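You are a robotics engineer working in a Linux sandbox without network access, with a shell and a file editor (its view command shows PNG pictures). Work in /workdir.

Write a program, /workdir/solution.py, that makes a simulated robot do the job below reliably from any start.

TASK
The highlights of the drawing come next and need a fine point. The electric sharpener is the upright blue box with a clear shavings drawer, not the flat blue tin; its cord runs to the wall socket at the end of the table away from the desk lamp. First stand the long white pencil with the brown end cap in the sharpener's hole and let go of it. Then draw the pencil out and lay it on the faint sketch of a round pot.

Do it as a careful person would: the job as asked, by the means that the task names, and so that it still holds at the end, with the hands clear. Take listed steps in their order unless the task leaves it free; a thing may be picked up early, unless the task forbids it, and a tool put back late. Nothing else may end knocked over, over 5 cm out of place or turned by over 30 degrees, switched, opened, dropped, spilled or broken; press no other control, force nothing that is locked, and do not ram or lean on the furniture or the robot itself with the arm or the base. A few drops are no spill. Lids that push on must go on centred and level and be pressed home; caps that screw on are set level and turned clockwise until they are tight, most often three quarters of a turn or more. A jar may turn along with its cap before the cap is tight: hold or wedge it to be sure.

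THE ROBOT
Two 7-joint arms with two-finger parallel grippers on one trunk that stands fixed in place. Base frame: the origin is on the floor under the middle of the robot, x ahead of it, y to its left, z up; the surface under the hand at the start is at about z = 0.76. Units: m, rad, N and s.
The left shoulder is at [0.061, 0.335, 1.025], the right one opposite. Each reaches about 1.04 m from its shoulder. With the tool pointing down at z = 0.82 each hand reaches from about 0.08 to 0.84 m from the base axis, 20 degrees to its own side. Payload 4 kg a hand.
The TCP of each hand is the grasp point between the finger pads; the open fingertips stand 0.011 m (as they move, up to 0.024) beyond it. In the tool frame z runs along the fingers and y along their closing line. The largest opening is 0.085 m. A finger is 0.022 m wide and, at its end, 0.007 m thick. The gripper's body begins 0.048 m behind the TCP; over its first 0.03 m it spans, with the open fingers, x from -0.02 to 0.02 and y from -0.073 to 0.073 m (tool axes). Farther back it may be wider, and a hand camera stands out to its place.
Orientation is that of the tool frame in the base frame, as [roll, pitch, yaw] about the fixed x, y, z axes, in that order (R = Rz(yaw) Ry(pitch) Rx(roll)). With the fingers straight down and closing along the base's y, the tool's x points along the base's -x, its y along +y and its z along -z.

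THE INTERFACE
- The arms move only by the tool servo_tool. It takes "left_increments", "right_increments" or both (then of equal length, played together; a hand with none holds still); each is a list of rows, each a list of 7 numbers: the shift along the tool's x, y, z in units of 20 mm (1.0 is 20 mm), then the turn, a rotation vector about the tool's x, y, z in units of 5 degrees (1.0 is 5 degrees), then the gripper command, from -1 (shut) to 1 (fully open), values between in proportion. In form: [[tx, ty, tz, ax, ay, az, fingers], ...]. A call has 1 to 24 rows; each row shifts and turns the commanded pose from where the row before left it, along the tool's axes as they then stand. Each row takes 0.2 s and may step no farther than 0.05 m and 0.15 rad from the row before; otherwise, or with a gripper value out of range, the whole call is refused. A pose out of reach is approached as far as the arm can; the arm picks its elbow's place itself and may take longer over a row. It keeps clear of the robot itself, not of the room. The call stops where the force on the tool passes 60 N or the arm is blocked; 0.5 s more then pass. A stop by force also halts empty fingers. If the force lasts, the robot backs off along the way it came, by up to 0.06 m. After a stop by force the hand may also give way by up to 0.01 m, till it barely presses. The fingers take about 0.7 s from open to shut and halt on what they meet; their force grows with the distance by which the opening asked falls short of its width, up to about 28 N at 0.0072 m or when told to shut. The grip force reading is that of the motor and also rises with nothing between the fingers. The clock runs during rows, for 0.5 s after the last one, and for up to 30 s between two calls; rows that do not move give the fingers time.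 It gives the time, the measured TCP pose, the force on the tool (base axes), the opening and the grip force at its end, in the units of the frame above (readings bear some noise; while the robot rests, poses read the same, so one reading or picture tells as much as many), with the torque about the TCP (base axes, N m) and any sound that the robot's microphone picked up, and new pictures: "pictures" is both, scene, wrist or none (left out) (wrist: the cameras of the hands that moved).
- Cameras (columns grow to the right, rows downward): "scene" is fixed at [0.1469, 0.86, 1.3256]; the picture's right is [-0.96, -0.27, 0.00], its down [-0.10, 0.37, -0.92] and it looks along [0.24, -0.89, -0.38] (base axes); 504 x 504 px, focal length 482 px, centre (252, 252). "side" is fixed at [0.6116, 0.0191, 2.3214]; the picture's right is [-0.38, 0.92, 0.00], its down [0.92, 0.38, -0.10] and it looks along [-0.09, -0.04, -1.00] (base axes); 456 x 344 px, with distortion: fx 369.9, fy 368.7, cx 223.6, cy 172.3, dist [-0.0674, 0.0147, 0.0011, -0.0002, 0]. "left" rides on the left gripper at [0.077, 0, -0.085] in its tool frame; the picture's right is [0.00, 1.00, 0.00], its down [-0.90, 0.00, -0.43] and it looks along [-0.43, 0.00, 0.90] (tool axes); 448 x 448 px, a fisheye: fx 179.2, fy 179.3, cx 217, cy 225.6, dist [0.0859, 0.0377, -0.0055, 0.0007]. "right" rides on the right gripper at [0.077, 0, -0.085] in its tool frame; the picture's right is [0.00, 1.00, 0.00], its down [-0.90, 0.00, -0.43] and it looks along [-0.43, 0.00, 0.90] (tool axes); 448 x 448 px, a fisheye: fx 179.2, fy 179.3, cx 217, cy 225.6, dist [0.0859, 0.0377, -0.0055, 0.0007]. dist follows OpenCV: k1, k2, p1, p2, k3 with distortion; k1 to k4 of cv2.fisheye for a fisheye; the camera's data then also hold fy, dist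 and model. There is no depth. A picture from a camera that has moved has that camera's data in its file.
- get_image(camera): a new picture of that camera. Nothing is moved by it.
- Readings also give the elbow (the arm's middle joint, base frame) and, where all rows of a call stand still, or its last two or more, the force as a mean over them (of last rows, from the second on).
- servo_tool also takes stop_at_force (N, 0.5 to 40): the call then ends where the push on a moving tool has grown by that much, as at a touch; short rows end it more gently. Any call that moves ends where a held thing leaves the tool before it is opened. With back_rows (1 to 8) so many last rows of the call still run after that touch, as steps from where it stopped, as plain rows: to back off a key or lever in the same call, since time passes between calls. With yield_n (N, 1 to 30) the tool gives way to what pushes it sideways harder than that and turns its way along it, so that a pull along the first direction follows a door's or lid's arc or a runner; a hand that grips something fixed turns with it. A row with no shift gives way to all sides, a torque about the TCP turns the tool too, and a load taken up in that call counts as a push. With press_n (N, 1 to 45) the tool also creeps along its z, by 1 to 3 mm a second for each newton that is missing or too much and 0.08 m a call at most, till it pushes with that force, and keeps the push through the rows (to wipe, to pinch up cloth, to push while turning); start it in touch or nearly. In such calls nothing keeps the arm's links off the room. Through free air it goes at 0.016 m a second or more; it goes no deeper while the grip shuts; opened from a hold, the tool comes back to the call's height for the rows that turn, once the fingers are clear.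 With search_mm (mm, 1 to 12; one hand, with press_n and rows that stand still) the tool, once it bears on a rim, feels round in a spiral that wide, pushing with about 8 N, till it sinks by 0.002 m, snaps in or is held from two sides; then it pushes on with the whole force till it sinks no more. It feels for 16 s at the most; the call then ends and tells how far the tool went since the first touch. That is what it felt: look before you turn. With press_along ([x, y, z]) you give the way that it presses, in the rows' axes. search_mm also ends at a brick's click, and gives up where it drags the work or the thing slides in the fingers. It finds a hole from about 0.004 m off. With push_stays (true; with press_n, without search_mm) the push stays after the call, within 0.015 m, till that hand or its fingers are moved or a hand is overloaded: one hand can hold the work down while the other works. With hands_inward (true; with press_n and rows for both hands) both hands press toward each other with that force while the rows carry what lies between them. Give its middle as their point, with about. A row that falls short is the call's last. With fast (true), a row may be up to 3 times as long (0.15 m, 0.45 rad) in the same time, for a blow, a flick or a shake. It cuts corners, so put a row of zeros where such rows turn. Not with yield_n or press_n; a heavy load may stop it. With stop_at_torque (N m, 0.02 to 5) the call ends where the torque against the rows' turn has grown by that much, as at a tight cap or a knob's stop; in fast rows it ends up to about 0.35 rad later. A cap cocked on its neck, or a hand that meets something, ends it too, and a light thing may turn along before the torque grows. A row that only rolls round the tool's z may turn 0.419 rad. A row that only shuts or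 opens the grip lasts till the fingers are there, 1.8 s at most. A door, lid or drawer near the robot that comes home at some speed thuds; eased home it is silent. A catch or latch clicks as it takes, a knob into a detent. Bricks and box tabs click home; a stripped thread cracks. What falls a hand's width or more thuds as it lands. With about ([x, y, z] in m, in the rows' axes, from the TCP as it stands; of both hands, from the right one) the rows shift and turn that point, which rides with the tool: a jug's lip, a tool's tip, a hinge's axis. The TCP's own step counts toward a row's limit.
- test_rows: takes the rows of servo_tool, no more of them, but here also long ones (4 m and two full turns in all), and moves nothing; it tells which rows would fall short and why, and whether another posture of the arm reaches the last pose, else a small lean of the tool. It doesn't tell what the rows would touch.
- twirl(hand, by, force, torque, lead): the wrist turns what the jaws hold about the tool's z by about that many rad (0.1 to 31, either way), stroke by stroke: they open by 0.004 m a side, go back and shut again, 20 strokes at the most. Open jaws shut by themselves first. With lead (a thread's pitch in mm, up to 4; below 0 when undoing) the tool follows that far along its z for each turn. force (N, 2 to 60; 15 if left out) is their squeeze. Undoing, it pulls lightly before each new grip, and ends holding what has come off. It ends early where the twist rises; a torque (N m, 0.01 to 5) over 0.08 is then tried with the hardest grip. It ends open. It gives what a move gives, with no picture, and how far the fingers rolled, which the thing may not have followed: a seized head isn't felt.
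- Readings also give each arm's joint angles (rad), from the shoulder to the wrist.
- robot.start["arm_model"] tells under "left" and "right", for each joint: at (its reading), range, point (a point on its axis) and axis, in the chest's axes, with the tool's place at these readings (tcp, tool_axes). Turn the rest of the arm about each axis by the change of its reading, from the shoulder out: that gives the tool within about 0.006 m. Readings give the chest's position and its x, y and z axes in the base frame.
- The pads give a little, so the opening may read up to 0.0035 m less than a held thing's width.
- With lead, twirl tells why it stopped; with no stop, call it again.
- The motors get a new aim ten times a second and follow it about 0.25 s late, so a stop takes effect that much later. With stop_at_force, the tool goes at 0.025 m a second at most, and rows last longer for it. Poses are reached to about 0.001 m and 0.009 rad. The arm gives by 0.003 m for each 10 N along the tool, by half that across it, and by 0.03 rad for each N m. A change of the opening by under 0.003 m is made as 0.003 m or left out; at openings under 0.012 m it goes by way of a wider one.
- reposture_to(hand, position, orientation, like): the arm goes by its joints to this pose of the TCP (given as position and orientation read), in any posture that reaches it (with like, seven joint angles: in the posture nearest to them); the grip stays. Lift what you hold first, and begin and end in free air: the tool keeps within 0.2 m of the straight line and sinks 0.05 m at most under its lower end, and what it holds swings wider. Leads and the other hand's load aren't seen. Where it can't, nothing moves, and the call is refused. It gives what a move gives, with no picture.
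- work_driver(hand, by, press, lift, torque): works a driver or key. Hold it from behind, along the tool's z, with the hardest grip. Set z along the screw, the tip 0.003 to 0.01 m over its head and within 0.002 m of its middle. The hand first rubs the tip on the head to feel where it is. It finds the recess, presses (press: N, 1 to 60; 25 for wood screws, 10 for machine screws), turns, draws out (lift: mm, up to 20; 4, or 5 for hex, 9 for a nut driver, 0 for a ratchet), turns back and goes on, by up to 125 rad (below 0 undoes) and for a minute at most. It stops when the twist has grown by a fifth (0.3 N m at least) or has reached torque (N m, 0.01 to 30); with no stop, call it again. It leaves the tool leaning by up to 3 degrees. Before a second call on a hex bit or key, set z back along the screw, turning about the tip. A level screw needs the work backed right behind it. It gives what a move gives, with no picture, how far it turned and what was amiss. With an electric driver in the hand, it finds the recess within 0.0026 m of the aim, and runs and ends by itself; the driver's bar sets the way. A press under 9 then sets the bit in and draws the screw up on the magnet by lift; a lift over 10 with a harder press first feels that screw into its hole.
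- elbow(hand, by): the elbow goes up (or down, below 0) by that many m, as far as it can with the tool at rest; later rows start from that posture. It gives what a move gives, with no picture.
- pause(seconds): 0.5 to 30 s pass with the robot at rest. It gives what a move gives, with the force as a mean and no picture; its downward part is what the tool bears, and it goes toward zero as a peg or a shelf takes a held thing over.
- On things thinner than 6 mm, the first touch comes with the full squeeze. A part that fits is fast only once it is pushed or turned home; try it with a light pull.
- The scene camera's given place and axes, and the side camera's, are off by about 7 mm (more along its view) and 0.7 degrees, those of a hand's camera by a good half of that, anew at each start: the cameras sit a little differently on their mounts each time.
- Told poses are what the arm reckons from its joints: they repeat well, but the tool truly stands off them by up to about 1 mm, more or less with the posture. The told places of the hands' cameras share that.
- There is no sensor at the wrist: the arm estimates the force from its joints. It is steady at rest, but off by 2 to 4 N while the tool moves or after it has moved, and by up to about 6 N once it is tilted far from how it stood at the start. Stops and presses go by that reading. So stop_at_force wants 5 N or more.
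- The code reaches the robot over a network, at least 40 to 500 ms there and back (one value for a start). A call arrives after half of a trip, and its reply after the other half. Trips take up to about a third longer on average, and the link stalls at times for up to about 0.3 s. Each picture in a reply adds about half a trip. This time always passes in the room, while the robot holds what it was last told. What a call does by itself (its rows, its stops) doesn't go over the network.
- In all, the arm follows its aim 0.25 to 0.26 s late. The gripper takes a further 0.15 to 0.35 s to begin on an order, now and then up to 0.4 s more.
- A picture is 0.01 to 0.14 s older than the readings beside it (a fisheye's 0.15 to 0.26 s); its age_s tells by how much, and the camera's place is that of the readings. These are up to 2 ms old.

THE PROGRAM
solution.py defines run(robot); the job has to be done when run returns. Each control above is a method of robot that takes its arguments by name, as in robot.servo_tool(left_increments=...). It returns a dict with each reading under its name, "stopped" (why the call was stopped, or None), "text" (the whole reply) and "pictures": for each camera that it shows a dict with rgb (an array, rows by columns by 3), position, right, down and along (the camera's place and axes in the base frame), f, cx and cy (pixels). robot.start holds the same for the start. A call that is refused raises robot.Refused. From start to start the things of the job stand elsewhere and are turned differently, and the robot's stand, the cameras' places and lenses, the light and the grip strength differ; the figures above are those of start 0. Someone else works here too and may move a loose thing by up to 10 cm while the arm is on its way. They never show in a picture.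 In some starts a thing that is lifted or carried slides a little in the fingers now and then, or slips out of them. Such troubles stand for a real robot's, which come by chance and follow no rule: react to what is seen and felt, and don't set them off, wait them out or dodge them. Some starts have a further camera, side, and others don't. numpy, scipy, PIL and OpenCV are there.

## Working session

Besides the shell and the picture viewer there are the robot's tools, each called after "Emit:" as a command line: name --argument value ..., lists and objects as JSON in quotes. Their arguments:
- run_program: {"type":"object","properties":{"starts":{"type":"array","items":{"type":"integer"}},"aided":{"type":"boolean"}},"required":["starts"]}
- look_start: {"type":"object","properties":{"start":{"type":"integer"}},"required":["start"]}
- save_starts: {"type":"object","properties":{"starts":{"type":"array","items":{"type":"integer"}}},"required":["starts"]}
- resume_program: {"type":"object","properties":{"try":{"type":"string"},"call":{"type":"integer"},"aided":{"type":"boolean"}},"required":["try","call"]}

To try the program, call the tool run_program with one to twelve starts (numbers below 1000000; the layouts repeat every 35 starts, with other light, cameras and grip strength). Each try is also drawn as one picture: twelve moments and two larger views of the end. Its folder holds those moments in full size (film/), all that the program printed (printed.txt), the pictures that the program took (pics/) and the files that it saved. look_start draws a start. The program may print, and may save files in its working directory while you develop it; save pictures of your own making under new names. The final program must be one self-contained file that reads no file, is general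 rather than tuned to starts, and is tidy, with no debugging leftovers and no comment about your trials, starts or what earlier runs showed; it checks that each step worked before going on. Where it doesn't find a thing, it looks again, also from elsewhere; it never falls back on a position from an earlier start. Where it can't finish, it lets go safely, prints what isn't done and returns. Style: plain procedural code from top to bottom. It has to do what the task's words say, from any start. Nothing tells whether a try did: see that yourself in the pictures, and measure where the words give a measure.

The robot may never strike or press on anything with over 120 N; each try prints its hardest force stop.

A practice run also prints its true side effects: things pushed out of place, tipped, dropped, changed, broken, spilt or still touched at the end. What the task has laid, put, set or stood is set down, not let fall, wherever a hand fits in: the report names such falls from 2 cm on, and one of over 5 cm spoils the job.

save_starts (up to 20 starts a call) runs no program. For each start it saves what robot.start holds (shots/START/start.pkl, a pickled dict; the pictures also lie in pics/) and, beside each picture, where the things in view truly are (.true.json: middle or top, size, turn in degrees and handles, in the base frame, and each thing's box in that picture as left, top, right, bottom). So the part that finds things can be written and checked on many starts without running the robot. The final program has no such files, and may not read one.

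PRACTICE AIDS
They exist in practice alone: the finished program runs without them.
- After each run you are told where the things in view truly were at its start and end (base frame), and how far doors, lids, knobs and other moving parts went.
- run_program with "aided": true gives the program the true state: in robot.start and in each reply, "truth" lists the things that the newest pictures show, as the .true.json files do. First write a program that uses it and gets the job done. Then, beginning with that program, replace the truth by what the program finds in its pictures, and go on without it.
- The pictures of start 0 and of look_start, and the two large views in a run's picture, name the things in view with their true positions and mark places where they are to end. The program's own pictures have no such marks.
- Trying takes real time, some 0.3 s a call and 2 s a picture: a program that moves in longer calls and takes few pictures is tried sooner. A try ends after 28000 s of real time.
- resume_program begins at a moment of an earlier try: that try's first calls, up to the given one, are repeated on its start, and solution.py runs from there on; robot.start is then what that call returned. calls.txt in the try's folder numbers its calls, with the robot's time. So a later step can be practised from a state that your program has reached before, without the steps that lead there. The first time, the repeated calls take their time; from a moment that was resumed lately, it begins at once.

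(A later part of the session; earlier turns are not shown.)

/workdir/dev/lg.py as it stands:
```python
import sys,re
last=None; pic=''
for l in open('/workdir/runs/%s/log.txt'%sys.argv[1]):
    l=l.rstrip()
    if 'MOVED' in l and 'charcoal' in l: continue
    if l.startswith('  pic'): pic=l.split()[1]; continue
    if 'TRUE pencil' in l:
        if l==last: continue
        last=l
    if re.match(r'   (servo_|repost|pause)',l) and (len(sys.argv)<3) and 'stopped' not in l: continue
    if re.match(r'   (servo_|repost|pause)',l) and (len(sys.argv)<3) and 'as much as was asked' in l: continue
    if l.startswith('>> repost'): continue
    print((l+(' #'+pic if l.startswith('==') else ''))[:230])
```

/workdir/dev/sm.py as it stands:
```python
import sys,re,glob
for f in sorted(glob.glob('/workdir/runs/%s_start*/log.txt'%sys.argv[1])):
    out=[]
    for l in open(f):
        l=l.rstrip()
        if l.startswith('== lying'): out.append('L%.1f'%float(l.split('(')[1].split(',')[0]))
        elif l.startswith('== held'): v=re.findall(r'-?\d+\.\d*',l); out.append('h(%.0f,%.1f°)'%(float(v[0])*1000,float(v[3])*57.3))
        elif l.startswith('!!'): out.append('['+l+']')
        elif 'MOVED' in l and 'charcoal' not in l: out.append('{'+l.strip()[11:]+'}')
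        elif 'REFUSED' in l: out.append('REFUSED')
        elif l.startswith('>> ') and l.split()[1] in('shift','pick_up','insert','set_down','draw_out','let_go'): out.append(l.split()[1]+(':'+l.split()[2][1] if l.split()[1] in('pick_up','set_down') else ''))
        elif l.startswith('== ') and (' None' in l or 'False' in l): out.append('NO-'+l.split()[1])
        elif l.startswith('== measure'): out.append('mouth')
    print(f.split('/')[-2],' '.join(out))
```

Emit:
run_program --starts '[43,44,45,46,49,50,51,52,53,54]' --aided true

```text
start 43: the program ran to its end; ended at 259 s after 110 calls; force stops 0; side effects: none; picture: runs/009_start43/film.png
truly, at the start (base frame, m): white charcoal pencil middle [0.314, 0.105, 0.764], turned -69.0 degrees; sharpener top [0.947, -0.384, 0.825], turned -9.0 degrees; pot sketch middle [0.652, 0.299, 0.76], its own corners [[0.509, 0.411, 0.76], [0.499, 0.201, 0.76], [0.796, 0.188, 0.76], [0.805, 0.397, 0.76]], 100% lying open; sandpaper block middle [0.52, -0.12, 0.764], turned -70.0 degrees; sponge middle [0.505, -0.36, 0.776]; soft charcoal pencil middle [0.567, 0.125, 0.763], turned -170.0 degrees; thin paper stump middle [0.63, -0.245, 0.764], turned 5.0 degrees; small blending brush middle [0.64, -0.2, 0.764], turned -13.0 degrees; vinyl eraser middle [0.61, -0.03, 0.766], turned 15.0 degrees; medium charcoal pencil middle [0.6, 0.114, 0.763], turned -168.0 degrees; hard charcoal pencil middle [0.64, -0.285, 0.763], turned -4.0 degrees; electric eraser middle [0.637, -0.34, 0.769], turned 0.0 degrees; medium charcoal pencil middle [0.65, 0.133, 0.763], turned -168.0 degrees; soft charcoal pencil middle [0.642, 0.096, 0.763], turned -170.0 degrees; soft charcoal pencil middle [0.657, 0.152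, 0.763], turned -163.0 degrees; medium charcoal pencil middle [0.668, 0.121, 0.763], turned 12.0 degrees
truly, at the end (base frame, m): white charcoal pencil middle [0.643, 0.303, 0.764], turned 66.0 degrees; sharpener top [0.947, -0.384, 0.825], turned -9.0 degrees; pot sketch middle [0.653, 0.298, 0.76], its own corners [[0.52, 0.422, 0.76], [0.492, 0.213, 0.76], [0.786, 0.174, 0.76], [0.814, 0.383, 0.76]], 100% lying open; sponge middle [0.505, -0.36, 0.776]; medium charcoal pencil middle [0.37, 0.45, 0.763], turned -90.0 degrees; paper blending stump middle [0.29, 0.45, 0.766], turned -90.0 degrees; electric eraser middle [0.637, -0.34, 0.769], turned 0.0 degrees; drawing board middle [0.58, -0.715, 0.809], turned -90.0 degrees; finished leaf study middle [0.615, 0.645, 0.76], its own corners [[0.461, 0.742, 0.76], [0.472, 0.532, 0.76], [0.769, 0.548, 0.762], [0.758, 0.757, 0.76]], 100% lying open; pencil pot middle [0.74, -0.36, 0.81], turned -90.0 degrees; hard charcoal pencil middle [0.64, -0.285, 0.763], turned -4.0 degrees; thin paper stump middle [0.63, -0.245, 0.764], turned 5.0 degrees; drawing board clip middle [0.722, -0.715, 0.814], turned to -0.0 degrees (shut 0.0, open 32.0)
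truly, parts that move: electric eraser button slides from 0 (shut) to 2 (open) mm: -0 at the start, -0 to -0 on the way, -0 at the end; compass leg turns from 0 (shut) to 45 (open) degrees: 0 at the start, 0 to 0 on the way, 0 at the end; drawing board clip turns from 0 (shut) to 32 (open) degrees: -0 at the start, -0 to -0 on the way, -0 at the end; pastel box lid turns from 0 (shut) to 105 (open) degrees: -0 at the start, -0 to -0 on the way, -0 at the end; dial turns from 0 (shut) to 355 (open) degrees: 0 at the start, 0 to 0 on the way, 0 at the end
Done: the pencil stood in the sharpener and now lies on the pot sketch.
time 258.9

start 44: the program ran to its end; ended at 159 s after 74 calls; force stops 0; side effects: none; picture: runs/009_start44/film.png
truly, at the start (base frame, m): white charcoal pencil middle [0.397, -0.246, 0.764], turned 164.0 degrees; sharpener top [0.972, -0.355, 0.825], turned 156.0 degrees; pot sketch middle [0.702, 0.249, 0.76], its own corners [[0.559, 0.361, 0.76], [0.549, 0.151, 0.76], [0.846, 0.138, 0.76], [0.855, 0.347, 0.76]], 100% lying open; sponge middle [0.555, -0.41, 0.776]; soft charcoal pencil middle [0.617, 0.075, 0.763], turned -170.0 degrees; sandpaper block middle [0.57, -0.17, 0.764], turned -70.0 degrees; medium charcoal pencil middle [0.65, 0.064, 0.763], turned -168.0 degrees; electric eraser middle [0.687, -0.39, 0.769], turned 0.0 degrees; thin paper stump middle [0.68, -0.295, 0.764], turned 5.0 degrees; hard charcoal pencil middle [0.69, -0.335, 0.763], turned -4.0 degrees; soft charcoal pencil middle [0.692, 0.046, 0.763], turned -170.0 degrees; medium charcoal pencil middle [0.7, 0.083, 0.763], turned -168.0 degrees; soft charcoal pencil middle [0.707, 0.102, 0.763], turned -163.0 degrees
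truly, at the end (base frame, m): white charcoal pencil middle [0.708, 0.253, 0.764], turned 62.0 degrees; sharpener top [0.972, -0.355, 0.825], turned 156.0 degrees; pot sketch middle [0.703, 0.249, 0.76], its own corners [[0.559, 0.361, 0.76], [0.55, 0.151, 0.76], [0.846, 0.138, 0.76], [0.856, 0.348, 0.76]], 100% lying open; sponge middle [0.555, -0.41, 0.776]; medium charcoal pencil middle [0.42, 0.4, 0.763], turned -90.0 degrees; paper blending stump middle [0.34, 0.4, 0.766], turned -90.0 degrees; electric eraser middle [0.687, -0.39, 0.769], turned 0.0 degrees; finished leaf study middle [0.665, 0.595, 0.76], its own corners [[0.511, 0.692, 0.76], [0.522, 0.482, 0.76], [0.819, 0.498, 0.762], [0.808, 0.707, 0.76]], 100% lying open; hard charcoal pencil middle [0.69, -0.335, 0.763], turned -4.0 degrees; thin paper stump middle [0.68, -0.295, 0.764], turned 5.0 degrees; pencil pot middle [0.79, -0.41, 0.81], turned -90.0 degrees; drawing board middle [0.63, -0.765, 0.809], turned -90.0 degrees; sandpaper block middle [0.57, -0.17, 0.764], turned -70.0 degrees; small blending brush middle [0.69, -0.25, 0.764], turned -13.0 degrees
truly, parts that move: electric eraser button slides from 0 (shut) to 2 (open) mm: -0 at the start, -0 to -0 on the way, -0 at the end; compass leg turns from 0 (shut) to 45 (open) degrees: 0 at the start, 0 to 0 on the way, 0 at the end; drawing board clip turns from 0 (shut) to 32 (open) degrees: -0 at the start, -0 to -0 on the way, -0 at the end; dial turns from 0 (shut) to 355 (open) degrees: 0 at the start, 0 to 0 on the way, 0 at the end
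Done: the pencil stood in the sharpener and now lies on the pot sketch.
time 158.7

start 45: the program ran to its end; ended at 164 s after 74 calls; force stops 0; side effects: none; picture: runs/009_start45/film.png
truly, at the start (base frame, m): white charcoal pencil middle [0.345, -0.054, 0.764], turned 23.0 degrees; sharpener top [0.883, -0.329, 0.825], turned 114.0 degrees; pot sketch middle [0.652, 0.249, 0.76], its own corners [[0.509, 0.361, 0.76], [0.499, 0.151, 0.76], [0.796, 0.138, 0.76], [0.805, 0.347, 0.76]], 100% lying open; soft charcoal pencil middle [0.567, 0.075, 0.763], turned -170.0 degrees; medium charcoal pencil middle [0.6, 0.064, 0.763], turned -168.0 degrees; sandpaper block middle [0.52, -0.17, 0.764], turned -70.0 degrees; medium charcoal pencil middle [0.65, 0.083, 0.763], turned -168.0 degrees; soft charcoal pencil middle [0.642, 0.046, 0.763], turned -170.0 degrees; soft charcoal pencil middle [0.657, 0.102, 0.763], turned -163.0 degrees; medium charcoal pencil middle [0.668, 0.071, 0.763], turned 12.0 degrees; soft charcoal pencil middle [0.673, 0.096, 0.763], turned -168.0 degrees; vinyl eraser middle [0.61, -0.08, 0.766], turned 15.0 degrees; sponge middle [0.505, -0.41, 0.776]; large blending brush middle [0.729, 0.055, 0.764], turned 48.0 degrees; small blending brush middle [0.64, -0.25, 0.764], turned -13.0 degrees; medium charcoal pencil middle [0.37, 0.4, 0.763], turned -90.0 degrees
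truly, at the end (base frame, m): white charcoal pencil middle [0.659, 0.246, 0.764], turned 64.0 degrees; sharpener top [0.883, -0.329, 0.825], turned 114.0 degrees; pot sketch middle [0.652, 0.249, 0.76], its own corners [[0.509, 0.361, 0.76], [0.499, 0.151, 0.76], [0.796, 0.138, 0.76], [0.805, 0.348, 0.76]], 100% lying open; sponge middle [0.505, -0.41, 0.776]; medium charcoal pencil middle [0.37, 0.4, 0.763], turned -90.0 degrees; electric eraser middle [0.637, -0.39, 0.769], turned 0.0 degrees; electric eraser button middle [0.653, -0.39, 0.779], slid to -0.0 (shut 0.0, open 0.002); finished leaf study middle [0.615, 0.595, 0.76], its own corners [[0.461, 0.692, 0.76], [0.472, 0.482, 0.76], [0.769, 0.498, 0.762], [0.758, 0.707, 0.76]], 100% lying open; paper blending stump middle [0.29, 0.4, 0.766], turned -90.0 degrees; hard charcoal pencil middle [0.64, -0.335, 0.763], turned -4.0 degrees; pencil pot middle [0.74, -0.41, 0.81], turned -90.0 degrees; thin paper stump middle [0.63, -0.295, 0.764], turned 5.0 degrees; drawing board middle [0.58, -0.765, 0.809], turned -90.0 degrees; small blending brush middle [0.64, -0.25, 0.764], turned -13.0 degrees; sandpaper block middle [0.52, -0.17, 0.764], turned -70.0 degrees
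truly, parts that move: electric eraser button slides from 0 (shut) to 2 (open) mm: -0 at the start, -0 to -0 on the way, -0 at the end; compass leg turns from 0 (shut) to 45 (open) degrees: 0 at the start, 0 to 0 on the way, 0 at the end; dial turns from 0 (shut) to 355 (open) degrees: 0 at the start, 0 to 0 on the way, 0 at the end
Done: the pencil stood in the sharpener and now lies on the pot sketch.
time 164.1

start 46: the program ran to its end; ended at 689 s after 296 calls; force stops 0; side effects: pencil white on the floor; pencil white was dropped, not set down; white charcoal pencil was let fall 65 cm into its place; picture: runs/009_start46/film.png
truly, at the start (base frame, m): white charcoal pencil middle [0.351, -0.231, 0.764], turned -19.0 degrees; sharpener top [0.95, -0.335, 0.825], turned 11.0 degrees; pot sketch middle [0.702, 0.199, 0.76], its own corners [[0.559, 0.311, 0.76], [0.549, 0.101, 0.76], [0.846, 0.088, 0.76], [0.855, 0.298, 0.76]], 100% lying open; medium charcoal pencil middle [0.42, 0.35, 0.763], turned -90.0 degrees; soft charcoal pencil middle [0.617, 0.025, 0.763], turned -170.0 degrees; paper blending stump middle [0.34, 0.35, 0.766], turned -90.0 degrees; medium charcoal pencil middle [0.65, 0.015, 0.763], turned -168.0 degrees; sandpaper block middle [0.57, -0.22, 0.764], turned -70.0 degrees; soft charcoal pencil middle [0.707, 0.052, 0.763], turned -163.0 degrees; medium charcoal pencil middle [0.7, 0.033, 0.763], turned -168.0 degrees; soft charcoal pencil middle [0.692, -0.004, 0.763], turned -170.0 degrees; medium charcoal pencil middle [0.718, 0.021, 0.763], turned 12.0 degrees; soft charcoal pencil middle [0.723, 0.046, 0.763], turned -168.0 degrees; sponge middle [0.555, -0.46, 0.776]
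truly, at the end (base frame, m): white charcoal pencil middle [0.144, 0.608, 0.004], turned 127.0 degrees; sharpener top [0.95, -0.335, 0.825], turned 11.0 degrees; pot sketch middle [0.702, 0.199, 0.76], its own corners [[0.559, 0.311, 0.76], [0.549, 0.101, 0.76], [0.846, 0.088, 0.76], [0.855, 0.298, 0.76]], 100% lying open; sponge middle [0.555, -0.46, 0.776]; medium charcoal pencil middle [0.42, 0.35, 0.763], turned -90.0 degrees; paper blending stump middle [0.34, 0.35, 0.766], turned -90.0 degrees; electric eraser middle [0.687, -0.44, 0.769], turned 0.0 degrees; finished leaf study middle [0.665, 0.545, 0.76], its own corners [[0.511, 0.642, 0.76], [0.522, 0.432, 0.76], [0.819, 0.448, 0.762], [0.808, 0.658, 0.76]], 100% lying open; electric eraser button middle [0.703, -0.44, 0.779], slid to -0.0 (shut 0.0, open 0.002); hard charcoal pencil middle [0.69, -0.385, 0.763], turned -4.0 degrees; thin paper stump middle [0.68, -0.345, 0.764], turned 5.0 degrees; sandpaper block middle [0.57, -0.22, 0.764], turned -70.0 degrees; pencil pot middle [0.79, -0.46, 0.81], turned -90.0 degrees; small blending brush middle [0.69, -0.3, 0.764], turned -13.0 degrees; lamp shade middle [0.721, 0.85, 1.165], turned to 0.0 degrees (shut 0.0, open -40.0)
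truly, parts that move: lamp shade turns from 0 (shut) to -40 (open) degrees: 0 at the start, 0 to 0 on the way, 0 at the end; electric eraser button slides from 0 (shut) to 2 (open) mm: -0 at the start, -0 to -0 on the way, -0 at the end; compass leg turns from 0 (shut) to 45 (open) degrees: 0 at the start, 0 to 0 on the way, 0 at the end; dial turns from 0 (shut) to 355 (open) degrees: 0 at the start, 0 to 0 on the way, 0 at the end; fixative spray button slides from 0 (shut) to 6 (open) mm: -0 at the start, -0 to -0 on the way, -0 at the end
Setback: the pencil has slid too far in the fingers
Setback: the pencil is not seen standing in the hole
Setback: the pencil has slid too far in the fingers
Setback: the pencil is not seen standing in the hole
Setback: the pencil is not seen standing in the hole
Setback: the pencil is not seen standing in the hole
Not done: the pencil was not laid on the pot sketch.
time 689.1

start 49: the program ran to its end; ended at 161 s after 70 calls; force stops 0; side effects: none; picture: runs/009_start49/film.png
truly, at the start (base frame, m): white charcoal pencil middle [0.366, -0.124, 0.764], turned 45.0 degrees; sharpener top [0.995, -0.219, 0.825], turned -87.0 degrees; pot sketch middle [0.702, 0.249, 0.76], its own corners [[0.559, 0.361, 0.76], [0.549, 0.151, 0.76], [0.846, 0.138, 0.76], [0.855, 0.347, 0.76]], 100% lying open; sandpaper block middle [0.57, -0.17, 0.764], turned -70.0 degrees; soft charcoal pencil middle [0.617, 0.075, 0.763], turned -170.0 degrees; sponge middle [0.555, -0.41, 0.776]; medium charcoal pencil middle [0.65, 0.064, 0.763], turned -168.0 degrees; vinyl eraser middle [0.66, -0.08, 0.766], turned 15.0 degrees; thin paper stump middle [0.68, -0.295, 0.764], turned 5.0 degrees; small blending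 brush middle [0.69, -0.25, 0.764], turned -13.0 degrees; medium charcoal pencil middle [0.7, 0.083, 0.763], turned -168.0 degrees; soft charcoal pencil middle [0.692, 0.046, 0.763], turned -170.0 degrees; soft charcoal pencil middle [0.707, 0.102, 0.763], turned -163.0 degrees
truly, at the end (base frame, m): white charcoal pencil middle [0.707, 0.253, 0.764], turned 62.0 degrees; sharpener top [0.995, -0.219, 0.825], turned -87.0 degrees; pot sketch middle [0.702, 0.248, 0.76], its own corners [[0.558, 0.36, 0.76], [0.548, 0.15, 0.76], [0.845, 0.137, 0.76], [0.855, 0.346, 0.76]], 100% lying open; sponge middle [0.555, -0.41, 0.776]; medium charcoal pencil middle [0.42, 0.4, 0.763], turned -90.0 degrees; paper blending stump middle [0.34, 0.4, 0.766], turned -90.0 degrees; electric eraser middle [0.687, -0.39, 0.769], turned 0.0 degrees; electric eraser button middle [0.703, -0.39, 0.779], slid to -0.0 (shut 0.0, open 0.002); finished leaf study middle [0.665, 0.595, 0.76], its own corners [[0.511, 0.692, 0.76], [0.522, 0.482, 0.76], [0.819, 0.498, 0.762], [0.808, 0.707, 0.76]], 100% lying open; hard charcoal pencil middle [0.69, -0.335, 0.763], turned -4.0 degrees; thin paper stump middle [0.68, -0.295, 0.764], turned 5.0 degrees; pencil pot middle [0.79, -0.41, 0.81], turned -90.0 degrees; drawing board middle [0.63, -0.765, 0.809], turned -90.0 degrees; sandpaper block middle [0.57, -0.17, 0.764], turned -70.0 degrees; small blending brush middle [0.69, -0.25, 0.764], turned -13.0 degrees
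truly, parts that move: electric eraser button slides from 0 (shut) to 2 (open) mm: -0 at the start, -0 to -0 on the way, -0 at the end; compass leg turns from 0 (shut) to 45 (open) degrees: 0 at the start, 0 to 0 on the way, 0 at the end; dial turns from 0 (shut) to 355 (open) degrees: 0 at the start, 0 to 0 on the way, 0 at the end
Done: the pencil stood in the sharpener and now lies on the pot sketch.
time 160.2

start 50: the program ran to its end; ended at 155 s after 74 calls; force stops 0; side effects: none; picture: runs/009_start50/film.png
truly, at the start (base frame, m): white charcoal pencil middle [0.269, -0.102, 0.764], turned -39.0 degrees; sharpener top [0.919, -0.404, 0.825], turned -106.0 degrees; pot sketch middle [0.652, 0.299, 0.76], its own corners [[0.509, 0.411, 0.76], [0.499, 0.201, 0.76], [0.796, 0.188, 0.76], [0.805, 0.398, 0.76]], 100% lying open; sandpaper block middle [0.52, -0.12, 0.764], turned -70.0 degrees; soft charcoal pencil middle [0.567, 0.125, 0.763], turned -170.0 degrees; sponge middle [0.505, -0.36, 0.776]; medium charcoal pencil middle [0.6, 0.115, 0.763], turned -168.0 degrees; soft charcoal pencil middle [0.642, 0.096, 0.763], turned -170.0 degrees; thin paper stump middle [0.63, -0.245, 0.764], turned 5.0 degrees; medium charcoal pencil middle [0.65, 0.133, 0.763], turned -168.0 degrees; small blending brush middle [0.64, -0.2, 0.764], turned -13.0 degrees; soft charcoal pencil middle [0.657, 0.152, 0.763], turned -163.0 degrees; medium charcoal pencil middle [0.668, 0.121, 0.763], turned 12.0 degrees; hard charcoal pencil middle [0.64, -0.285, 0.763], turned -4.0 degrees; vinyl eraser middle [0.61, -0.03, 0.766], turned 15.0 degrees; soft charcoal pencil middle [0.673, 0.146, 0.763], turned -168.0 degrees
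truly, at the end (base frame, m): white charcoal pencil middle [0.658, 0.299, 0.764], turned 66.0 degrees; sharpener top [0.919, -0.404, 0.825], turned -106.0 degrees; pot sketch middle [0.653, 0.3, 0.76], its own corners [[0.509, 0.411, 0.76], [0.5, 0.201, 0.76], [0.796, 0.188, 0.76], [0.806, 0.398, 0.76]], 100% lying open; sponge middle [0.505, -0.36, 0.776]; medium charcoal pencil middle [0.37, 0.45, 0.763], turned -90.0 degrees; paper blending stump middle [0.29, 0.45, 0.766], turned -90.0 degrees; electric eraser middle [0.637, -0.34, 0.769], turned 0.0 degrees; drawing board middle [0.58, -0.715, 0.809], turned -90.0 degrees; finished leaf study middle [0.615, 0.645, 0.76], its own corners [[0.461, 0.742, 0.76], [0.472, 0.532, 0.76], [0.769, 0.548, 0.762], [0.758, 0.758, 0.76]], 100% lying open; pencil pot middle [0.74, -0.36, 0.81], turned -90.0 degrees; hard charcoal pencil middle [0.64, -0.285, 0.763], turned -4.0 degrees; thin paper stump middle [0.63, -0.245, 0.764], turned 5.0 degrees; drawing board clip middle [0.722, -0.715, 0.814], turned to -0.0 degrees (shut 0.0, open 32.0)
truly, parts that move: electric eraser button slides from 0 (shut) to 2 (open) mm: -0 at the start, -0 to -0 on the way, -0 at the end; compass leg turns from 0 (shut) to 45 (open) degrees: 0 at the start, 0 to 0 on the way, 0 at the end; drawing board clip turns from 0 (shut) to 32 (open) degrees: -0 at the start, -0 to -0 on the way, -0 at the end; pastel box lid turns from 0 (shut) to 105 (open) degrees: -0 at the start, -0 to -0 on the way, -0 at the end
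Done: the pencil stood in the sharpener and now lies on the pot sketch.
time 155.2

start 51: the program ran to its end; ended at 166 s after 83 calls; force stops 0; side effects: none; picture: runs/009_start51/film.png
truly, at the start (base frame, m): white charcoal pencil middle [0.38, 0.021, 0.764], turned -161.0 degrees; sharpener top [0.973, -0.347, 0.825], turned 42.0 degrees; pot sketch middle [0.652, 0.249, 0.76], its own corners [[0.509, 0.361, 0.76], [0.499, 0.151, 0.76], [0.796, 0.138, 0.76], [0.805, 0.347, 0.76]], 100% lying open; sandpaper block middle [0.52, -0.17, 0.764], turned -70.0 degrees; soft charcoal pencil middle [0.567, 0.075, 0.763], turned -170.0 degrees; sponge middle [0.505, -0.41, 0.776]; thin paper stump middle [0.63, -0.295, 0.764], turned 5.0 degrees; medium charcoal pencil middle [0.6, 0.064, 0.763], turned -168.0 degrees; small blending brush middle [0.64, -0.25, 0.764], turned -13.0 degrees; hard charcoal pencil middle [0.64, -0.335, 0.763], turned -4.0 degrees; electric eraser middle [0.637, -0.39, 0.769], turned 0.0 degrees; medium charcoal pencil middle [0.65, 0.083, 0.763], turned -168.0 degrees; soft charcoal pencil middle [0.657, 0.102, 0.763], turned -163.0 degrees; soft charcoal pencil middle [0.642, 0.046, 0.763], turned -170.0 degrees; medium charcoal pencil middle [0.668, 0.071, 0.763], turned 12.0 degrees; vinyl eraser middle [0.61, -0.08, 0.766], turned 15.0 degrees
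truly, at the end (base frame, m): white charcoal pencil middle [0.649, 0.255, 0.764], turned 65.0 degrees; sharpener top [0.973, -0.347, 0.825], turned 42.0 degrees; pot sketch middle [0.652, 0.249, 0.76], its own corners [[0.509, 0.361, 0.76], [0.499, 0.151, 0.76], [0.796, 0.138, 0.76], [0.805, 0.347, 0.76]], 100% lying open; sponge middle [0.505, -0.41, 0.776]; medium charcoal pencil middle [0.37, 0.4, 0.763], turned -90.0 degrees; electric eraser middle [0.637, -0.39, 0.769], turned 0.0 degrees; finished leaf study middle [0.615, 0.595, 0.76], its own corners [[0.461, 0.692, 0.76], [0.472, 0.482, 0.76], [0.769, 0.498, 0.762], [0.758, 0.707, 0.76]], 100% lying open; paper blending stump middle [0.29, 0.4, 0.766], turned -90.0 degrees; hard charcoal pencil middle [0.64, -0.335, 0.763], turned -4.0 degrees; pencil pot middle [0.74, -0.41, 0.81], turned -90.0 degrees; thin paper stump middle [0.63, -0.295, 0.764], turned 5.0 degrees; drawing board middle [0.58, -0.765, 0.809], turned -90.0 degrees; small blending brush middle [0.64, -0.25, 0.764], turned -13.0 degrees; sandpaper block middle [0.52, -0.17, 0.764], turned -70.0 degrees
truly, parts that move: electric eraser button slides from 0 (shut) to 2 (open) mm: -0 at the start, -0 to -0 on the way, -0 at the end; compass leg turns from 0 (shut) to 45 (open) degrees: 0 at the start, 0 to 0 on the way, 0 at the end; pastel box lid turns from 0 (shut) to 105 (open) degrees: -0 at the start, -0 to -0 on the way, -0 at the end; dial turns from 0 (shut) to 355 (open) degrees: 0 at the start, 0 to 0 on the way, 0 at the end
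Done: the pencil stood in the sharpener and now lies on the pot sketch.
time 165.6

start 52: the program ran to its end; ended at 268 s after 169 calls; force stops 0; side effects: pencil white is still touched; picture: runs/009_start52/film.png
truly, at the start (base frame, m): white charcoal pencil middle [0.28, 0.001, 0.764], turned 82.0 degrees; sharpener top [0.817, -0.227, 0.825], turned -46.0 degrees; pot sketch middle [0.652, 0.249, 0.76], its own corners [[0.509, 0.361, 0.76], [0.499, 0.151, 0.76], [0.796, 0.138, 0.76], [0.805, 0.348, 0.76]], 100% lying open; sandpaper block middle [0.52, -0.17, 0.764], turned -70.0 degrees; soft charcoal pencil middle [0.567, 0.075, 0.763], turned -170.0 degrees; medium charcoal pencil middle [0.6, 0.065, 0.763], turned -168.0 degrees; medium charcoal pencil middle [0.37, 0.4, 0.763], turned -90.0 degrees; soft charcoal pencil middle [0.657, 0.102, 0.763], turned -163.0 degrees; medium charcoal pencil middle [0.65, 0.083, 0.763], turned -168.0 degrees; soft charcoal pencil middle [0.673, 0.096, 0.763], turned -168.0 degrees; medium charcoal pencil middle [0.668, 0.071, 0.763], turned 12.0 degrees; sponge middle [0.505, -0.41, 0.776]; soft charcoal pencil middle [0.642, 0.046, 0.763], turned -170.0 degrees; paper blending stump middle [0.29, 0.4, 0.766], turned -90.0 degrees; vinyl eraser middle [0.61, -0.08, 0.766], turned 15.0 degrees; thin paper stump middle [0.63, -0.295, 0.764], turned 5.0 degrees
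truly, at the end (base frame, m): white charcoal pencil middle [0.421, -0.013, 0.943], turned 157.0 degrees; sharpener top [0.817, -0.227, 0.825], turned -46.0 degrees; pot sketch middle [0.652, 0.249, 0.76], its own corners [[0.509, 0.361, 0.76], [0.499, 0.151, 0.76], [0.796, 0.138, 0.76], [0.805, 0.348, 0.76]], 100% lying open; vinyl eraser middle [0.61, -0.08, 0.766], turned 15.0 degrees; soft charcoal pencil middle [0.567, 0.075, 0.763], turned -170.0 degrees; sandpaper block middle [0.52, -0.17, 0.764], turned -70.0 degrees; medium charcoal pencil middle [0.6, 0.065, 0.763], turned -168.0 degrees; soft charcoal pencil middle [0.642, 0.046, 0.763], turned -170.0 degrees; medium charcoal pencil middle [0.668, 0.071, 0.763], turned 12.0 degrees; medium charcoal pencil middle [0.65, 0.083, 0.763], turned -168.0 degrees; soft charcoal pencil middle [0.657, 0.102, 0.763], turned -163.0 degrees; soft charcoal pencil middle [0.673, 0.096, 0.763], turned -168.0 degrees; medium charcoal pencil middle [0.37, 0.4, 0.763], turned -90.0 degrees; large blending brush middle [0.729, 0.055, 0.764], turned 48.0 degrees; small blending brush middle [0.64, -0.25, 0.764], turned -13.0 degrees; pair of compasses middle [0.765, -0.075, 0.764], turned -90.0 degrees
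truly, parts that move: electric eraser button slides from 0 (shut) to 2 (open) mm: -0 at the start, -0 to -0 on the way, -0 at the end; compass leg turns from 0 (shut) to 45 (open) degrees: 0 at the start, 0 to 0 on the way, 0 at the end
solution.py:188: UserWarning: Gimbal lock detected. Setting third angle to zero since it is not possible to uniquely determine all angles.
  reposture(hand, position, axes)
Setback: it found no way there; nothing moved
Setback: it found no way there; nothing moved
Setback: it found no way there; nothing moved
Setback: it found no way there; nothing moved
Setback: it found no way there; nothing moved
Setback: it found no way there; nothing moved
Setback: it found no way there; nothing moved
Setback: it found no way there; nothing moved
Setback: it found no way there; nothing moved
Setback: it found no way there; nothing moved
Setback: it found no way there; nothing moved
Setback: it found no way there; nothing moved
Setback: it found no way there; nothing moved
Not done: the pencil was not laid on the pot sketch, nor seen standing in the sharpener.
time 267.5

start 53: the program ran to its end; ended at 145 s after 70 calls; force stops 0; side effects: none; picture: runs/009_start53/film.png
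truly, at the start (base frame, m): white charcoal pencil middle [0.339, -0.07, 0.764], turned -163.0 degrees; sharpener top [0.971, -0.396, 0.825], turned -151.0 degrees; pot sketch middle [0.652, 0.249, 0.76], its own corners [[0.509, 0.361, 0.76], [0.499, 0.151, 0.76], [0.796, 0.138, 0.76], [0.805, 0.347, 0.76]], 100% lying open; sandpaper block middle [0.52, -0.17, 0.764], turned -70.0 degrees; sponge middle [0.505, -0.41, 0.776]; thin paper stump middle [0.63, -0.295, 0.764], turned 5.0 degrees; soft charcoal pencil middle [0.567, 0.075, 0.763], turned -170.0 degrees; small blending brush middle [0.64, -0.25, 0.764], turned -13.0 degrees; hard charcoal pencil middle [0.64, -0.335, 0.763], turned -4.0 degrees; medium charcoal pencil middle [0.6, 0.064, 0.763], turned -168.0 degrees; electric eraser middle [0.637, -0.39, 0.769], turned 0.0 degrees; soft charcoal pencil middle [0.657, 0.102, 0.763], turned -163.0 degrees; medium charcoal pencil middle [0.65, 0.083, 0.763], turned -168.0 degrees; soft charcoal pencil middle [0.673, 0.096, 0.763], turned -168.0 degrees; medium charcoal pencil middle [0.668, 0.071, 0.763], turned 12.0 degrees; vinyl eraser middle [0.61, -0.08, 0.766], turned 15.0 degrees
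truly, at the end (base frame, m): white charcoal pencil middle [0.659, 0.252, 0.764], turned 64.0 degrees; sharpener top [0.971, -0.396, 0.825], turned -151.0 degrees; pot sketch middle [0.653, 0.25, 0.76], its own corners [[0.509, 0.361, 0.76], [0.5, 0.151, 0.76], [0.797, 0.138, 0.76], [0.806, 0.348, 0.76]], 100% lying open; sponge middle [0.505, -0.41, 0.776]; medium charcoal pencil middle [0.37, 0.4, 0.763], turned -90.0 degrees; electric eraser middle [0.637, -0.39, 0.769], turned 0.0 degrees; finished leaf study middle [0.615, 0.595, 0.76], its own corners [[0.461, 0.692, 0.76], [0.472, 0.482, 0.76], [0.769, 0.498, 0.762], [0.758, 0.707, 0.76]], 100% lying open; paper blending stump middle [0.29, 0.4, 0.766], turned -90.0 degrees; hard charcoal pencil middle [0.64, -0.335, 0.763], turned -4.0 degrees; pencil pot middle [0.74, -0.41, 0.81], turned -90.0 degrees; thin paper stump middle [0.63, -0.295, 0.764], turned 5.0 degrees; drawing board middle [0.58, -0.765, 0.809], turned -90.0 degrees; small blending brush middle [0.64, -0.25, 0.764], turned -13.0 degrees; sandpaper block middle [0.52, -0.17, 0.764], turned -70.0 degrees
truly, parts that move: compass leg turns from 0 (shut) to 45 (open) degrees: 0 at the start, 0 to 0 on the way, 0 at the end; electric eraser button slides from 0 (shut) to 2 (open) mm: -0 at the start, -0 to -0 on the way, -0 at the end; pastel box lid turns from 0 (shut) to 105 (open) degrees: -0 at the start, -0 to -0 on the way, -0 at the end; drawing board clip turns from 0 (shut) to 32 (open) degrees: -0 at the start, -0 to -0 on the way, -0 at the end; dial turns from 0 (shut) to 355 (open) degrees: 0 at the start, 0 to 0 on the way, 0 at the end
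Done: the pencil stood in the sharpener and now lies on the pot sketch.
time 144.4

start 54: the program ran to its end; ended at 154 s after 74 calls; force stops 0; side effects: none; picture: runs/009_start54/film.png
truly, at the start (base frame, m): white charcoal pencil middle [0.246, -0.13, 0.764], turned 150.0 degrees; sharpener top [0.858, -0.422, 0.825], turned 171.0 degrees; pot sketch middle [0.652, 0.249, 0.76], its own corners [[0.509, 0.361, 0.76], [0.499, 0.151, 0.76], [0.796, 0.138, 0.76], [0.805, 0.347, 0.76]], 100% lying open; soft charcoal pencil middle [0.567, 0.075, 0.763], turned -170.0 degrees; sandpaper block middle [0.52, -0.17, 0.764], turned -70.0 degrees; medium charcoal pencil middle [0.6, 0.064, 0.763], turned -168.0 degrees; soft charcoal pencil middle [0.642, 0.046, 0.763], turned -170.0 degrees; medium charcoal pencil middle [0.65, 0.083, 0.763], turned -168.0 degrees; medium charcoal pencil middle [0.668, 0.071, 0.763], turned 12.0 degrees; sponge middle [0.505, -0.41, 0.776]; soft charcoal pencil middle [0.657, 0.102, 0.763], turned -163.0 degrees; vinyl eraser middle [0.61, -0.08, 0.766], turned 15.0 degrees; soft charcoal pencil middle [0.673, 0.096, 0.763], turned -168.0 degrees; thin paper stump middle [0.63, -0.295, 0.764], turned 5.0 degrees; small blending brush middle [0.64, -0.25, 0.764], turned -13.0 degrees; hard charcoal pencil middle [0.64, -0.335, 0.763], turned -4.0 degrees
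truly, at the end (base frame, m): white charcoal pencil middle [0.643, 0.251, 0.764], turned 65.0 degrees; sharpener top [0.858, -0.422, 0.825], turned 171.0 degrees; pot sketch middle [0.653, 0.249, 0.76], its own corners [[0.511, 0.362, 0.76], [0.499, 0.153, 0.76], [0.795, 0.135, 0.76], [0.807, 0.345, 0.76]], 100% lying open; sponge middle [0.505, -0.41, 0.776]; medium charcoal pencil middle [0.37, 0.4, 0.763], turned -90.0 degrees; electric eraser middle [0.637, -0.39, 0.769], turned 0.0 degrees; finished leaf study middle [0.615, 0.595, 0.76], its own corners [[0.461, 0.692, 0.76], [0.472, 0.482, 0.76], [0.769, 0.498, 0.762], [0.758, 0.707, 0.76]], 100% lying open; paper blending stump middle [0.29, 0.4, 0.766], turned -90.0 degrees; hard charcoal pencil middle [0.64, -0.335, 0.763], turned -4.0 degrees; pencil pot middle [0.74, -0.41, 0.81], turned -90.0 degrees; thin paper stump middle [0.63, -0.295, 0.764], turned 5.0 degrees; drawing board middle [0.58, -0.765, 0.809], turned -90.0 degrees; small blending brush middle [0.64, -0.25, 0.764], turned -13.0 degrees; sandpaper block middle [0.52, -0.17, 0.764], turned -70.0 degrees
truly, parts that move: electric eraser button slides from 0 (shut) to 2 (open) mm: -0 at the start, -0 to -0 on the way, -0 at the end; compass leg turns from 0 (shut) to 45 (open) degrees: 0 at the start, 0 to 0 on the way, 0 at the end; drawing board clip turns from 0 (shut) to 32 (open) degrees: -0 at the start, -0 to -0 on the way, -0 at the end
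Done: the pencil stood in the sharpener and now lies on the pot sketch.
time 154.1
```

```bash
cd /workdir; python3 dev/sm.py 009
```

```text
009_start43 L5.9 shift pick_up:l L12.2 L7.9 set_down:l L8.4 pick_up:r L9.9 L9.7 mouth insert h(-104,1.3°) h(-104,1.1°) h(-104,1.2°) draw_out set_down:r L7.3
009_start44 L3.9 pick_up:r L10.9 L8.4 mouth insert h(-105,3.3°) h(-105,0.3°) h(-105,0.3°) h(-106,0.3°) draw_out set_down:r L8.3
009_start45 L4.3 pick_up:r L6.7 L9.1 mouth insert h(-103,1.1°) h(-104,1.2°) h(-103,1.2°) draw_out set_down:r L8.5
009_start46 L4.6 pick_up:r L9.7 L10.3 mouth insert h(-110,-8.1°) h(-110,-4.6°) h(-105,8.4°) [!! insert the pencil has slid too far in the fingers] let_go set_down:r L8.4 let_go NO-standing_pencil let_go let_go L4.1 pick_up:r L8.4 L7.8 mouth insert h(-106,-4.1°) h(-106,-4.7°) h(-101,8.1°) [!! insert the pencil has slid too far in the fingers] let_go set_down:r L7.6 let_go NO-standing_pencil let_go let_go L4.3 pick_up:r L8.5 L8.0 mouth insert h(-106,-4.2°) h(-106,-5.3°) h(-102,7.3°) h(-105,0.5°) h(-105,0.7°) draw_out set_down:r L8.0 shift pick_up:l L9.5 L9.5 set_down:l L1.6 L0.8 L0.9 L1.2 L1.1 L0.8 L0.7 L0.6 L0.9 L0.7 L1.5 L0.9 L0.6 mouth NO-standing_pencil let_go let_go L0.8 L0.9 L1.0 L1.2 L0.7 L0.4 L0.9 L0.8 L0.7 L1.5 L0.8 L0.8 mouth NO-standing_pencil let_go let_go let_go let_go
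009_start49 L5.5 pick_up:r L9.7 L10.7 mouth insert h(-106,-0.1°) h(-107,-0.2°) draw_out set_down:r L8.0
009_start50 L6.9 pick_up:r L10.1 L10.2 mouth insert h(-107,0.1°) h(-107,0.2°) h(-107,0.2°) h(-107,0.2°) draw_out set_down:r L7.6
009_start51 L5.2 pick_up:r L9.4 L7.4 mouth insert h(-108,1.3°) h(-108,1.3°) h(-108,1.3°) h(-109,1.2°) h(-109,1.3°) h(-108,1.2°) draw_out NO-sketch_in set_down:r L5.7
009_start52 L8.4 pick_up:r L12.9 L8.1 mouth insert h(-111,0.1°) h(-112,0.2°) h(-113,0.3°) NO-rim_shows mouth insert h(-115,0.5°) h(-115,0.9°) h(-114,0.9°) NO-rim_shows mouth insert h(-113,9.2°) h(-116,2.3°) h(-117,2.2°) NO-rim_shows mouth insert h(-119,2.3°) h(-119,2.3°) h(-119,2.5°) h(-119,2.5°) NO-rim_shows mouth insert h(-122,2.7°) h(-122,2.8°) h(-122,2.8°) NO-rim_shows mouth insert h(-123,0.2°) h(-122,3.7°) h(-122,3.6°) h(-122,3.6°) NO-rim_shows mouth insert REFUSED let_go set_down:r REFUSED let_go REFUSED let_go set_down:r REFUSED let_go REFUSED let_go set_down:r REFUSED let_go REFUSED let_go set_down:r REFUSED let_go REFUSED let_go set_down:r REFUSED let_go REFUSED let_go set_down:r REFUSED let_go let_go set_down:r REFUSED let_go
009_start53 L6.0 pick_up:r L10.7 L7.0 mouth insert h(-105,0.2°) h(-106,0.1°) draw_out set_down:r L6.7
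009_start54 L6.0 pick_up:r L8.7 L9.8 mouth insert h(-106,1.0°) h(-106,1.1°) h(-106,0.9°) h(-107,0.9°) draw_out set_down:r L7.9
```

```bash
cd /workdir
python3 dev/lg.py 009_start46 v | sed -n '/>> pick_up (left/,/>> find_pencil/p' | cut -c1-190 ; echo; python3 dev/lg.py 009_start46 | sed -n '/>> insert/,/!! insert/p' | head -24
```

```text
>> pick_up (left, [ 0.3971 -0.014   2.296 ], 0.081, 3.1416, 1.5708)
   servo_ l t 419.4 [0.3967, -0.0134, 0.964] F [1.1, -0.4, 0.1] w 0.0852 q [0.65, 0.49, -0.22, 1.5, 0.12, 1.16, -0.04]
   servo_ l t 425.1 [0.3969, -0.0136, 0.859] F [1.5, -0.6, 1.0] w 0.0852 q [0.66, 0.62, -0.2, 1.66, 0.15, 0.88, -0.08]
== lying_pencil (9.54, [ 0.4013 -0.015   2.29  ]) 1.7s #51
   servo_ l t 430.9 [0.401, -0.0149, 0.8015] F [1.3, -1.6, 0.3] w 0.0256 q [0.68, 0.72, -0.18, 1.69, 0.18, 0.74, -0.09]
== lying_pencil (9.5252, [ 0.4012 -0.0148  2.294 ]) 1.5s #52
   servo_ l t 434.5 [0.4008, -0.0145, 0.796] F [0.9, -1.1, 0.1] w 0.0256 q [0.68, 0.73, -0.18, 1.7, 0.18, 0.73, -0.09]
   servo_ l t 436.0 [0.4008, -0.0143, 0.7893] F [1.2, -0.9, 0.5] w 0.0256 q [0.68, 0.74, -0.17, 1.7, 0.18, 0.71, -0.1]
   servo_ l t 439.1 [0.4008, -0.0141, 0.7842] F [1.3, 0.3, 0.8] w 0.0256 q [0.68, 0.75, -0.17, 1.7, 0.18, 0.7, -0.1] stopped in row 11 (left hand): the force on the tool changed by as much a
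== touch_table True 0.0s #52
   servo_ l t 440.8 [0.401, -0.0144, 0.7845] F [1.1, -0.4, 0.6] w 0.0072 q [0.68, 0.75, -0.17, 1.7, 0.18, 0.7, -0.1]
   servo_ l t 443.2 [0.4007, -0.0151, 0.88] F [0.3, -0.7, -0.7] w 0.0072 q [0.66, 0.6, -0.21, 1.62, 0.14, 0.94, -0.07]
>> set_down (left, [0.142 0.608 0.76 ])
   servo_ l t 445.1 [0.4801, 0.0398, 0.95] F [-0.2, -1.0, 0.7] w 0.0072 q [0.47, 0.57, -0.22, 1.41, 0.14, 1.18, 0.21]
   servo_ l t 449.8 [0.1424, 0.6076, 0.8637] F [0.5, -0.9, 1.2] w 0.0067 q [-0.98, 0.26, 0.36, 2.28, -0.16, 0.61, 2.39]
   servo_ l t 451.8 [0.1422, 0.6079, 0.8094] F [0.5, 0.0, 1.0] w 0.0067 q [-1.08, 0.42, 0.27, 2.34, -0.28, 0.4, 2.5]
   servo_ l t 453.9 [0.1425, 0.6082, 0.7905] F [0.6, -0.7, 1.4] w 0.0067 q [-1.12, 0.48, 0.22, 2.36, -0.31, 0.33, 2.53]
   servo_ l t 457.8 [0.1426, 0.6084, 0.7786] F [-0.2, -0.6, 1.6] w 0.0067 q [-1.15, 0.51, 0.18, 2.37, -0.33, 0.28, 2.54]
== touch_table True 0.0s #52
   servo_ l t 459.3 [0.1425, 0.6085, 0.7798] F [-0.2, -0.1, 0.9] w 0.0067 q [-1.14, 0.51, 0.19, 2.37, -0.33, 0.28, 2.54]
   servo_ l t 460.8 [0.1425, 0.6084, 0.7797] F [-0.2, -0.2, 1.0] w 0.026 q [-1.14, 0.51, 0.19, 2.37, -0.33, 0.28, 2.54]
   servo_ l t 463.1 [0.1427, 0.6082, 0.8246] F [-0.6, -0.6, -2.3] w 0.026 q [-1.04, 0.38, 0.31, 2.33, -0.26, 0.46, 2.48]
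   servo_ l t 464.9 [0.1422, 0.6081, 0.8748] F [0.0, -1.3, -0.6] w 0.0852 q [-0.96, 0.24, 0.38, 2.26, -0.14, 0.66, 2.36]
   TRUE pencil [0.144 0.608 0.004] 127.0 46
== lying_pencil (1.5716, [0.1886 0.7564 1.538 ]) 1.7s #53
>> find_pencil (right, left)

>> insert (right, [ 0.9488 -0.3364  0.8676])
   TRUE pencil [ 0.948 -0.337  0.976] -56.0 90
== held_pencil ([-0.1097  0.0015  0.0044], -0.142, pic) 0.0s #12
   TRUE pencil [ 0.948 -0.337  0.956] -49.0 90
== held_pencil ([-0.1097  0.0035  0.0111], -0.081, pic) 0.0s #13
   TRUE pencil [ 0.951 -0.333  0.955] -1.0 95
== held_pencil ([-0.1048  0.0035  0.0353], 0.146, pic) 0.0s #14
!! insert the pencil has slid too far in the fingers
>> insert (right, [ 0.9489 -0.3364  0.8676])
   TRUE pencil [ 0.949 -0.337  0.978] -133.0 90
== held_pencil ([-0.1058  0.0015  0.0125], -0.071, pic) 0.0s #24
   TRUE pencil [ 0.949 -0.337  0.954] -135.0 90
== held_pencil ([-0.1055  0.0035  0.0114], -0.082, pic) 0.0s #25
   TRUE pencil [ 0.951 -0.333  0.955] -1.0 95
== held_pencil ([-0.1013  0.0035  0.0344], 0.142, pic) 0.0s #26
!! insert the pencil has slid too far in the fingers
>> insert (right, [ 0.9492 -0.3363  0.8667])
   TRUE pencil [ 0.95  -0.337  0.978] -92.0 90
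== held_pencil ([-0.1059  0.0018  0.0122], -0.074, pic) 0.0s #36
   TRUE pencil [ 0.949 -0.336  0.955] -100.0 90
== held_pencil ([-0.1058 -0.0025  0.0102], -0.093, pic) 0.0s #37
   TRUE pencil [ 0.952 -0.339  0.954] 0.0 95
== held_pencil ([-0.1017  0.0035  0.033 ], 0.128, pic) 0.0s #38
   TRUE pencil [ 0.93  -0.333  0.948] 0.0 95
```

```bash
cd /workdir; python3 dev/lg.py 009_start52 v | sed -n '/== measure_mouth/,$p' | grep -v "mouth_in" | cut -c1-170 | head -32; echo ...; python3 dev/lg.py 009_start52 v | grep -B9 -A8 -m1 REFUSED | cut -c1-200
```

```text
== measure_mouth [ 0.8148 -0.2259  0.8664] 0.6s #11
>> insert (right, [ 0.8148 -0.2259  0.8664])
   servo_ r t 83.5 [0.7948, -0.2294, 1.0022] F [-1.7, 1.1, -0.4] w 0.0069 q [0.5, 0.93, 0.55, 1.93, -0.0, -1.2, -0.43]
   TRUE pencil [ 0.814 -0.228  0.972] -22.0 90
== held_pencil ([-0.1111  0.0012  0.0201], 0.001, pic) 0.0s #12
   servo_ r t 85.6 [0.7943, -0.2294, 0.9843] F [-1.5, 0.6, -0.4] w 0.0069 q [0.49, 0.98, 0.53, 1.92, -0.03, -1.25, -0.43]
   TRUE pencil [ 0.814 -0.228  0.953] 9.0 91
== held_pencil ([-0.1123  0.001   0.0204], 0.004, pic) 0.0s #13
   servo_ r t 87.0 [0.795, -0.2276, 0.9858] F [-1.4, 0.6, -1.7] w 0.0069 q [0.49, 0.97, 0.53, 1.92, -0.02, -1.23, -0.43]
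   TRUE pencil [ 0.815 -0.226  0.954] -46.0 90
== held_pencil ([-0.1129  0.0012  0.0207], 0.006, pic) 0.0s #14
== rim_shows True 0.0s #14
   servo_ r t 92.8 [0.7955, -0.228, 0.9389] F [0.5, 0.6, -0.7] w 0.0069 q [0.47, 1.08, 0.5, 1.9, -0.07, -1.31, -0.42]
   servo_ r t 93.7 [0.7955, -0.2278, 0.9396] F [0.2, 0.6, -0.7] w 0.0069 q [0.47, 1.08, 0.5, 1.9, -0.07, -1.31, -0.42]
   servo_ r t 96.1 [0.7953, -0.2276, 0.9372] F [-0.2, 0.5, -0.1] w 0.0069 q [0.47, 1.08, 0.5, 1.9, -0.08, -1.32, -0.42] stopped in row 9 (right hand): the force on the to
   TRUE pencil [ 0.815 -0.226  0.906] -15.0 91
== rim_shows False 0.0s #15
   servo_ r t 98.1 [0.7946, -0.2279, 1.0061] F [-0.5, 1.4, -4.0] w 0.0069 q [0.48, 0.92, 0.52, 1.93, -0.0, -1.2, -0.4]
>> find_mouth (right)
   servo_ r t 100.6 [0.6398, -0.2406, 1.0] F [-0.2, 0.0, -2.2] w 0.0069 q [0.52, 0.33, 0.37, 1.96, 0.26, 0.12, -0.47]
   TRUE pencil [ 0.631 -0.241  0.964] 180.0 45
   servo_ r t 103.0 [0.7455, -0.316, 0.997] F [-0.6, 0.8, -2.0] w 0.0069 q [-0.04, 0.54, 0.04, 1.91, 0.49, -0.42, -0.37]
   TRUE pencil [ 0.748 -0.317  0.96 ] -172.0 62
   servo_ r t 105.3 [0.7223, -0.1577, 0.9975] F [-1.2, 0.4, -1.3] w 0.0069 q [0.58, 0.55, 0.37, 1.92, -0.04, -0.36, -0.18]
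   TRUE pencil [ 0.725 -0.159  0.96 ] -172.0 62
== measure_mouth [ 0.8147 -0.2259  0.8664] 0.5s #18
>> insert (right, [ 0.8147 -0.2259  0.8664])
   servo_ r t 107.6 [0.7942, -0.2291, 1.0036] F [-1.1, 0.7, -1.8] w 0.0069 q [0.36, 0.88, 0.35, 1.92, 0.01, -1.21, -0.27]
   TRUE pencil [ 0.814 -0.228  0.97 ] -14.0 91
== held_pencil ([-0.1146  0.001   0.021 ], 0.009, pic) 0.0s #19
   servo_ r t 109.7 [0.7942, -0.2291, 0.9885] F [-1.4, 1.3, 0.0] w 0.0069 q [0.36, 0.92, 0.34, 1.92, 0.0, -1.24, -0.26]
   TRUE pencil [ 0.814 -0.228  0.955] -14.0 91
...
== mouth_in [ 0.814 -0.226  0.867] 0.1s #54
== mouth_in [ 0.814  -0.2256  0.867 ] 0.2s #54
   servo_ r t 231.8 [0.7216, -0.1583, 0.9967] F [-1.8, 0.6, -1.4] w 0.0069 q [0.92, 0.67, 0.9, 1.94, -2.58, 0.44, 2.16]
   TRUE pencil [ 0.721 -0.16   0.948] -172.0 66
== mouth_in [ 0.815 -0.226  0.867] 0.1s #55
== mouth_in [ 0.8146 -0.2256  0.867 ] 0.2s #55
== measure_mouth [ 0.8142 -0.2256  0.8671] 0.7s #55
>> insert (right, [ 0.8142 -0.2256  0.8671])
   servo_ r t 234.3 [0.7834, -0.2194, 1.0033] F [-1.5, 0.2, -3.3] w 0.0069 q [0.88, 1.21, 1.22, 1.97, -3.06, 1.14, 2.04]
  REFUSED reposture_to it found no way there; nothing moved
>> let_go (right, [0.404 0.008 0.76 ])
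>> set_down (right, [0.404 0.008 0.76 ])
   servo_ r t 238.6 [0.4657, -0.0314, 0.9692] F [0.9, 2.1, 1.2] w 0.0069 q [0.34, 0.62, -0.49, 1.32, -2.9, -1.32, 1.9]
  REFUSED reposture_to it found no way there; nothing moved
>> let_go (left, [0.404 0.008 0.76 ])
>> find_mouth (right)
   servo_ r t 241.2 [0.6288, -0.2311, 1.0097] F [0.1, 0.7, -1.8] w 0.0069 q [-0.06, 0.34, -0.42, 1.87, -2.24, -0.41, 2.11]
  REFUSED reposture_to it found no way there; nothing moved
```

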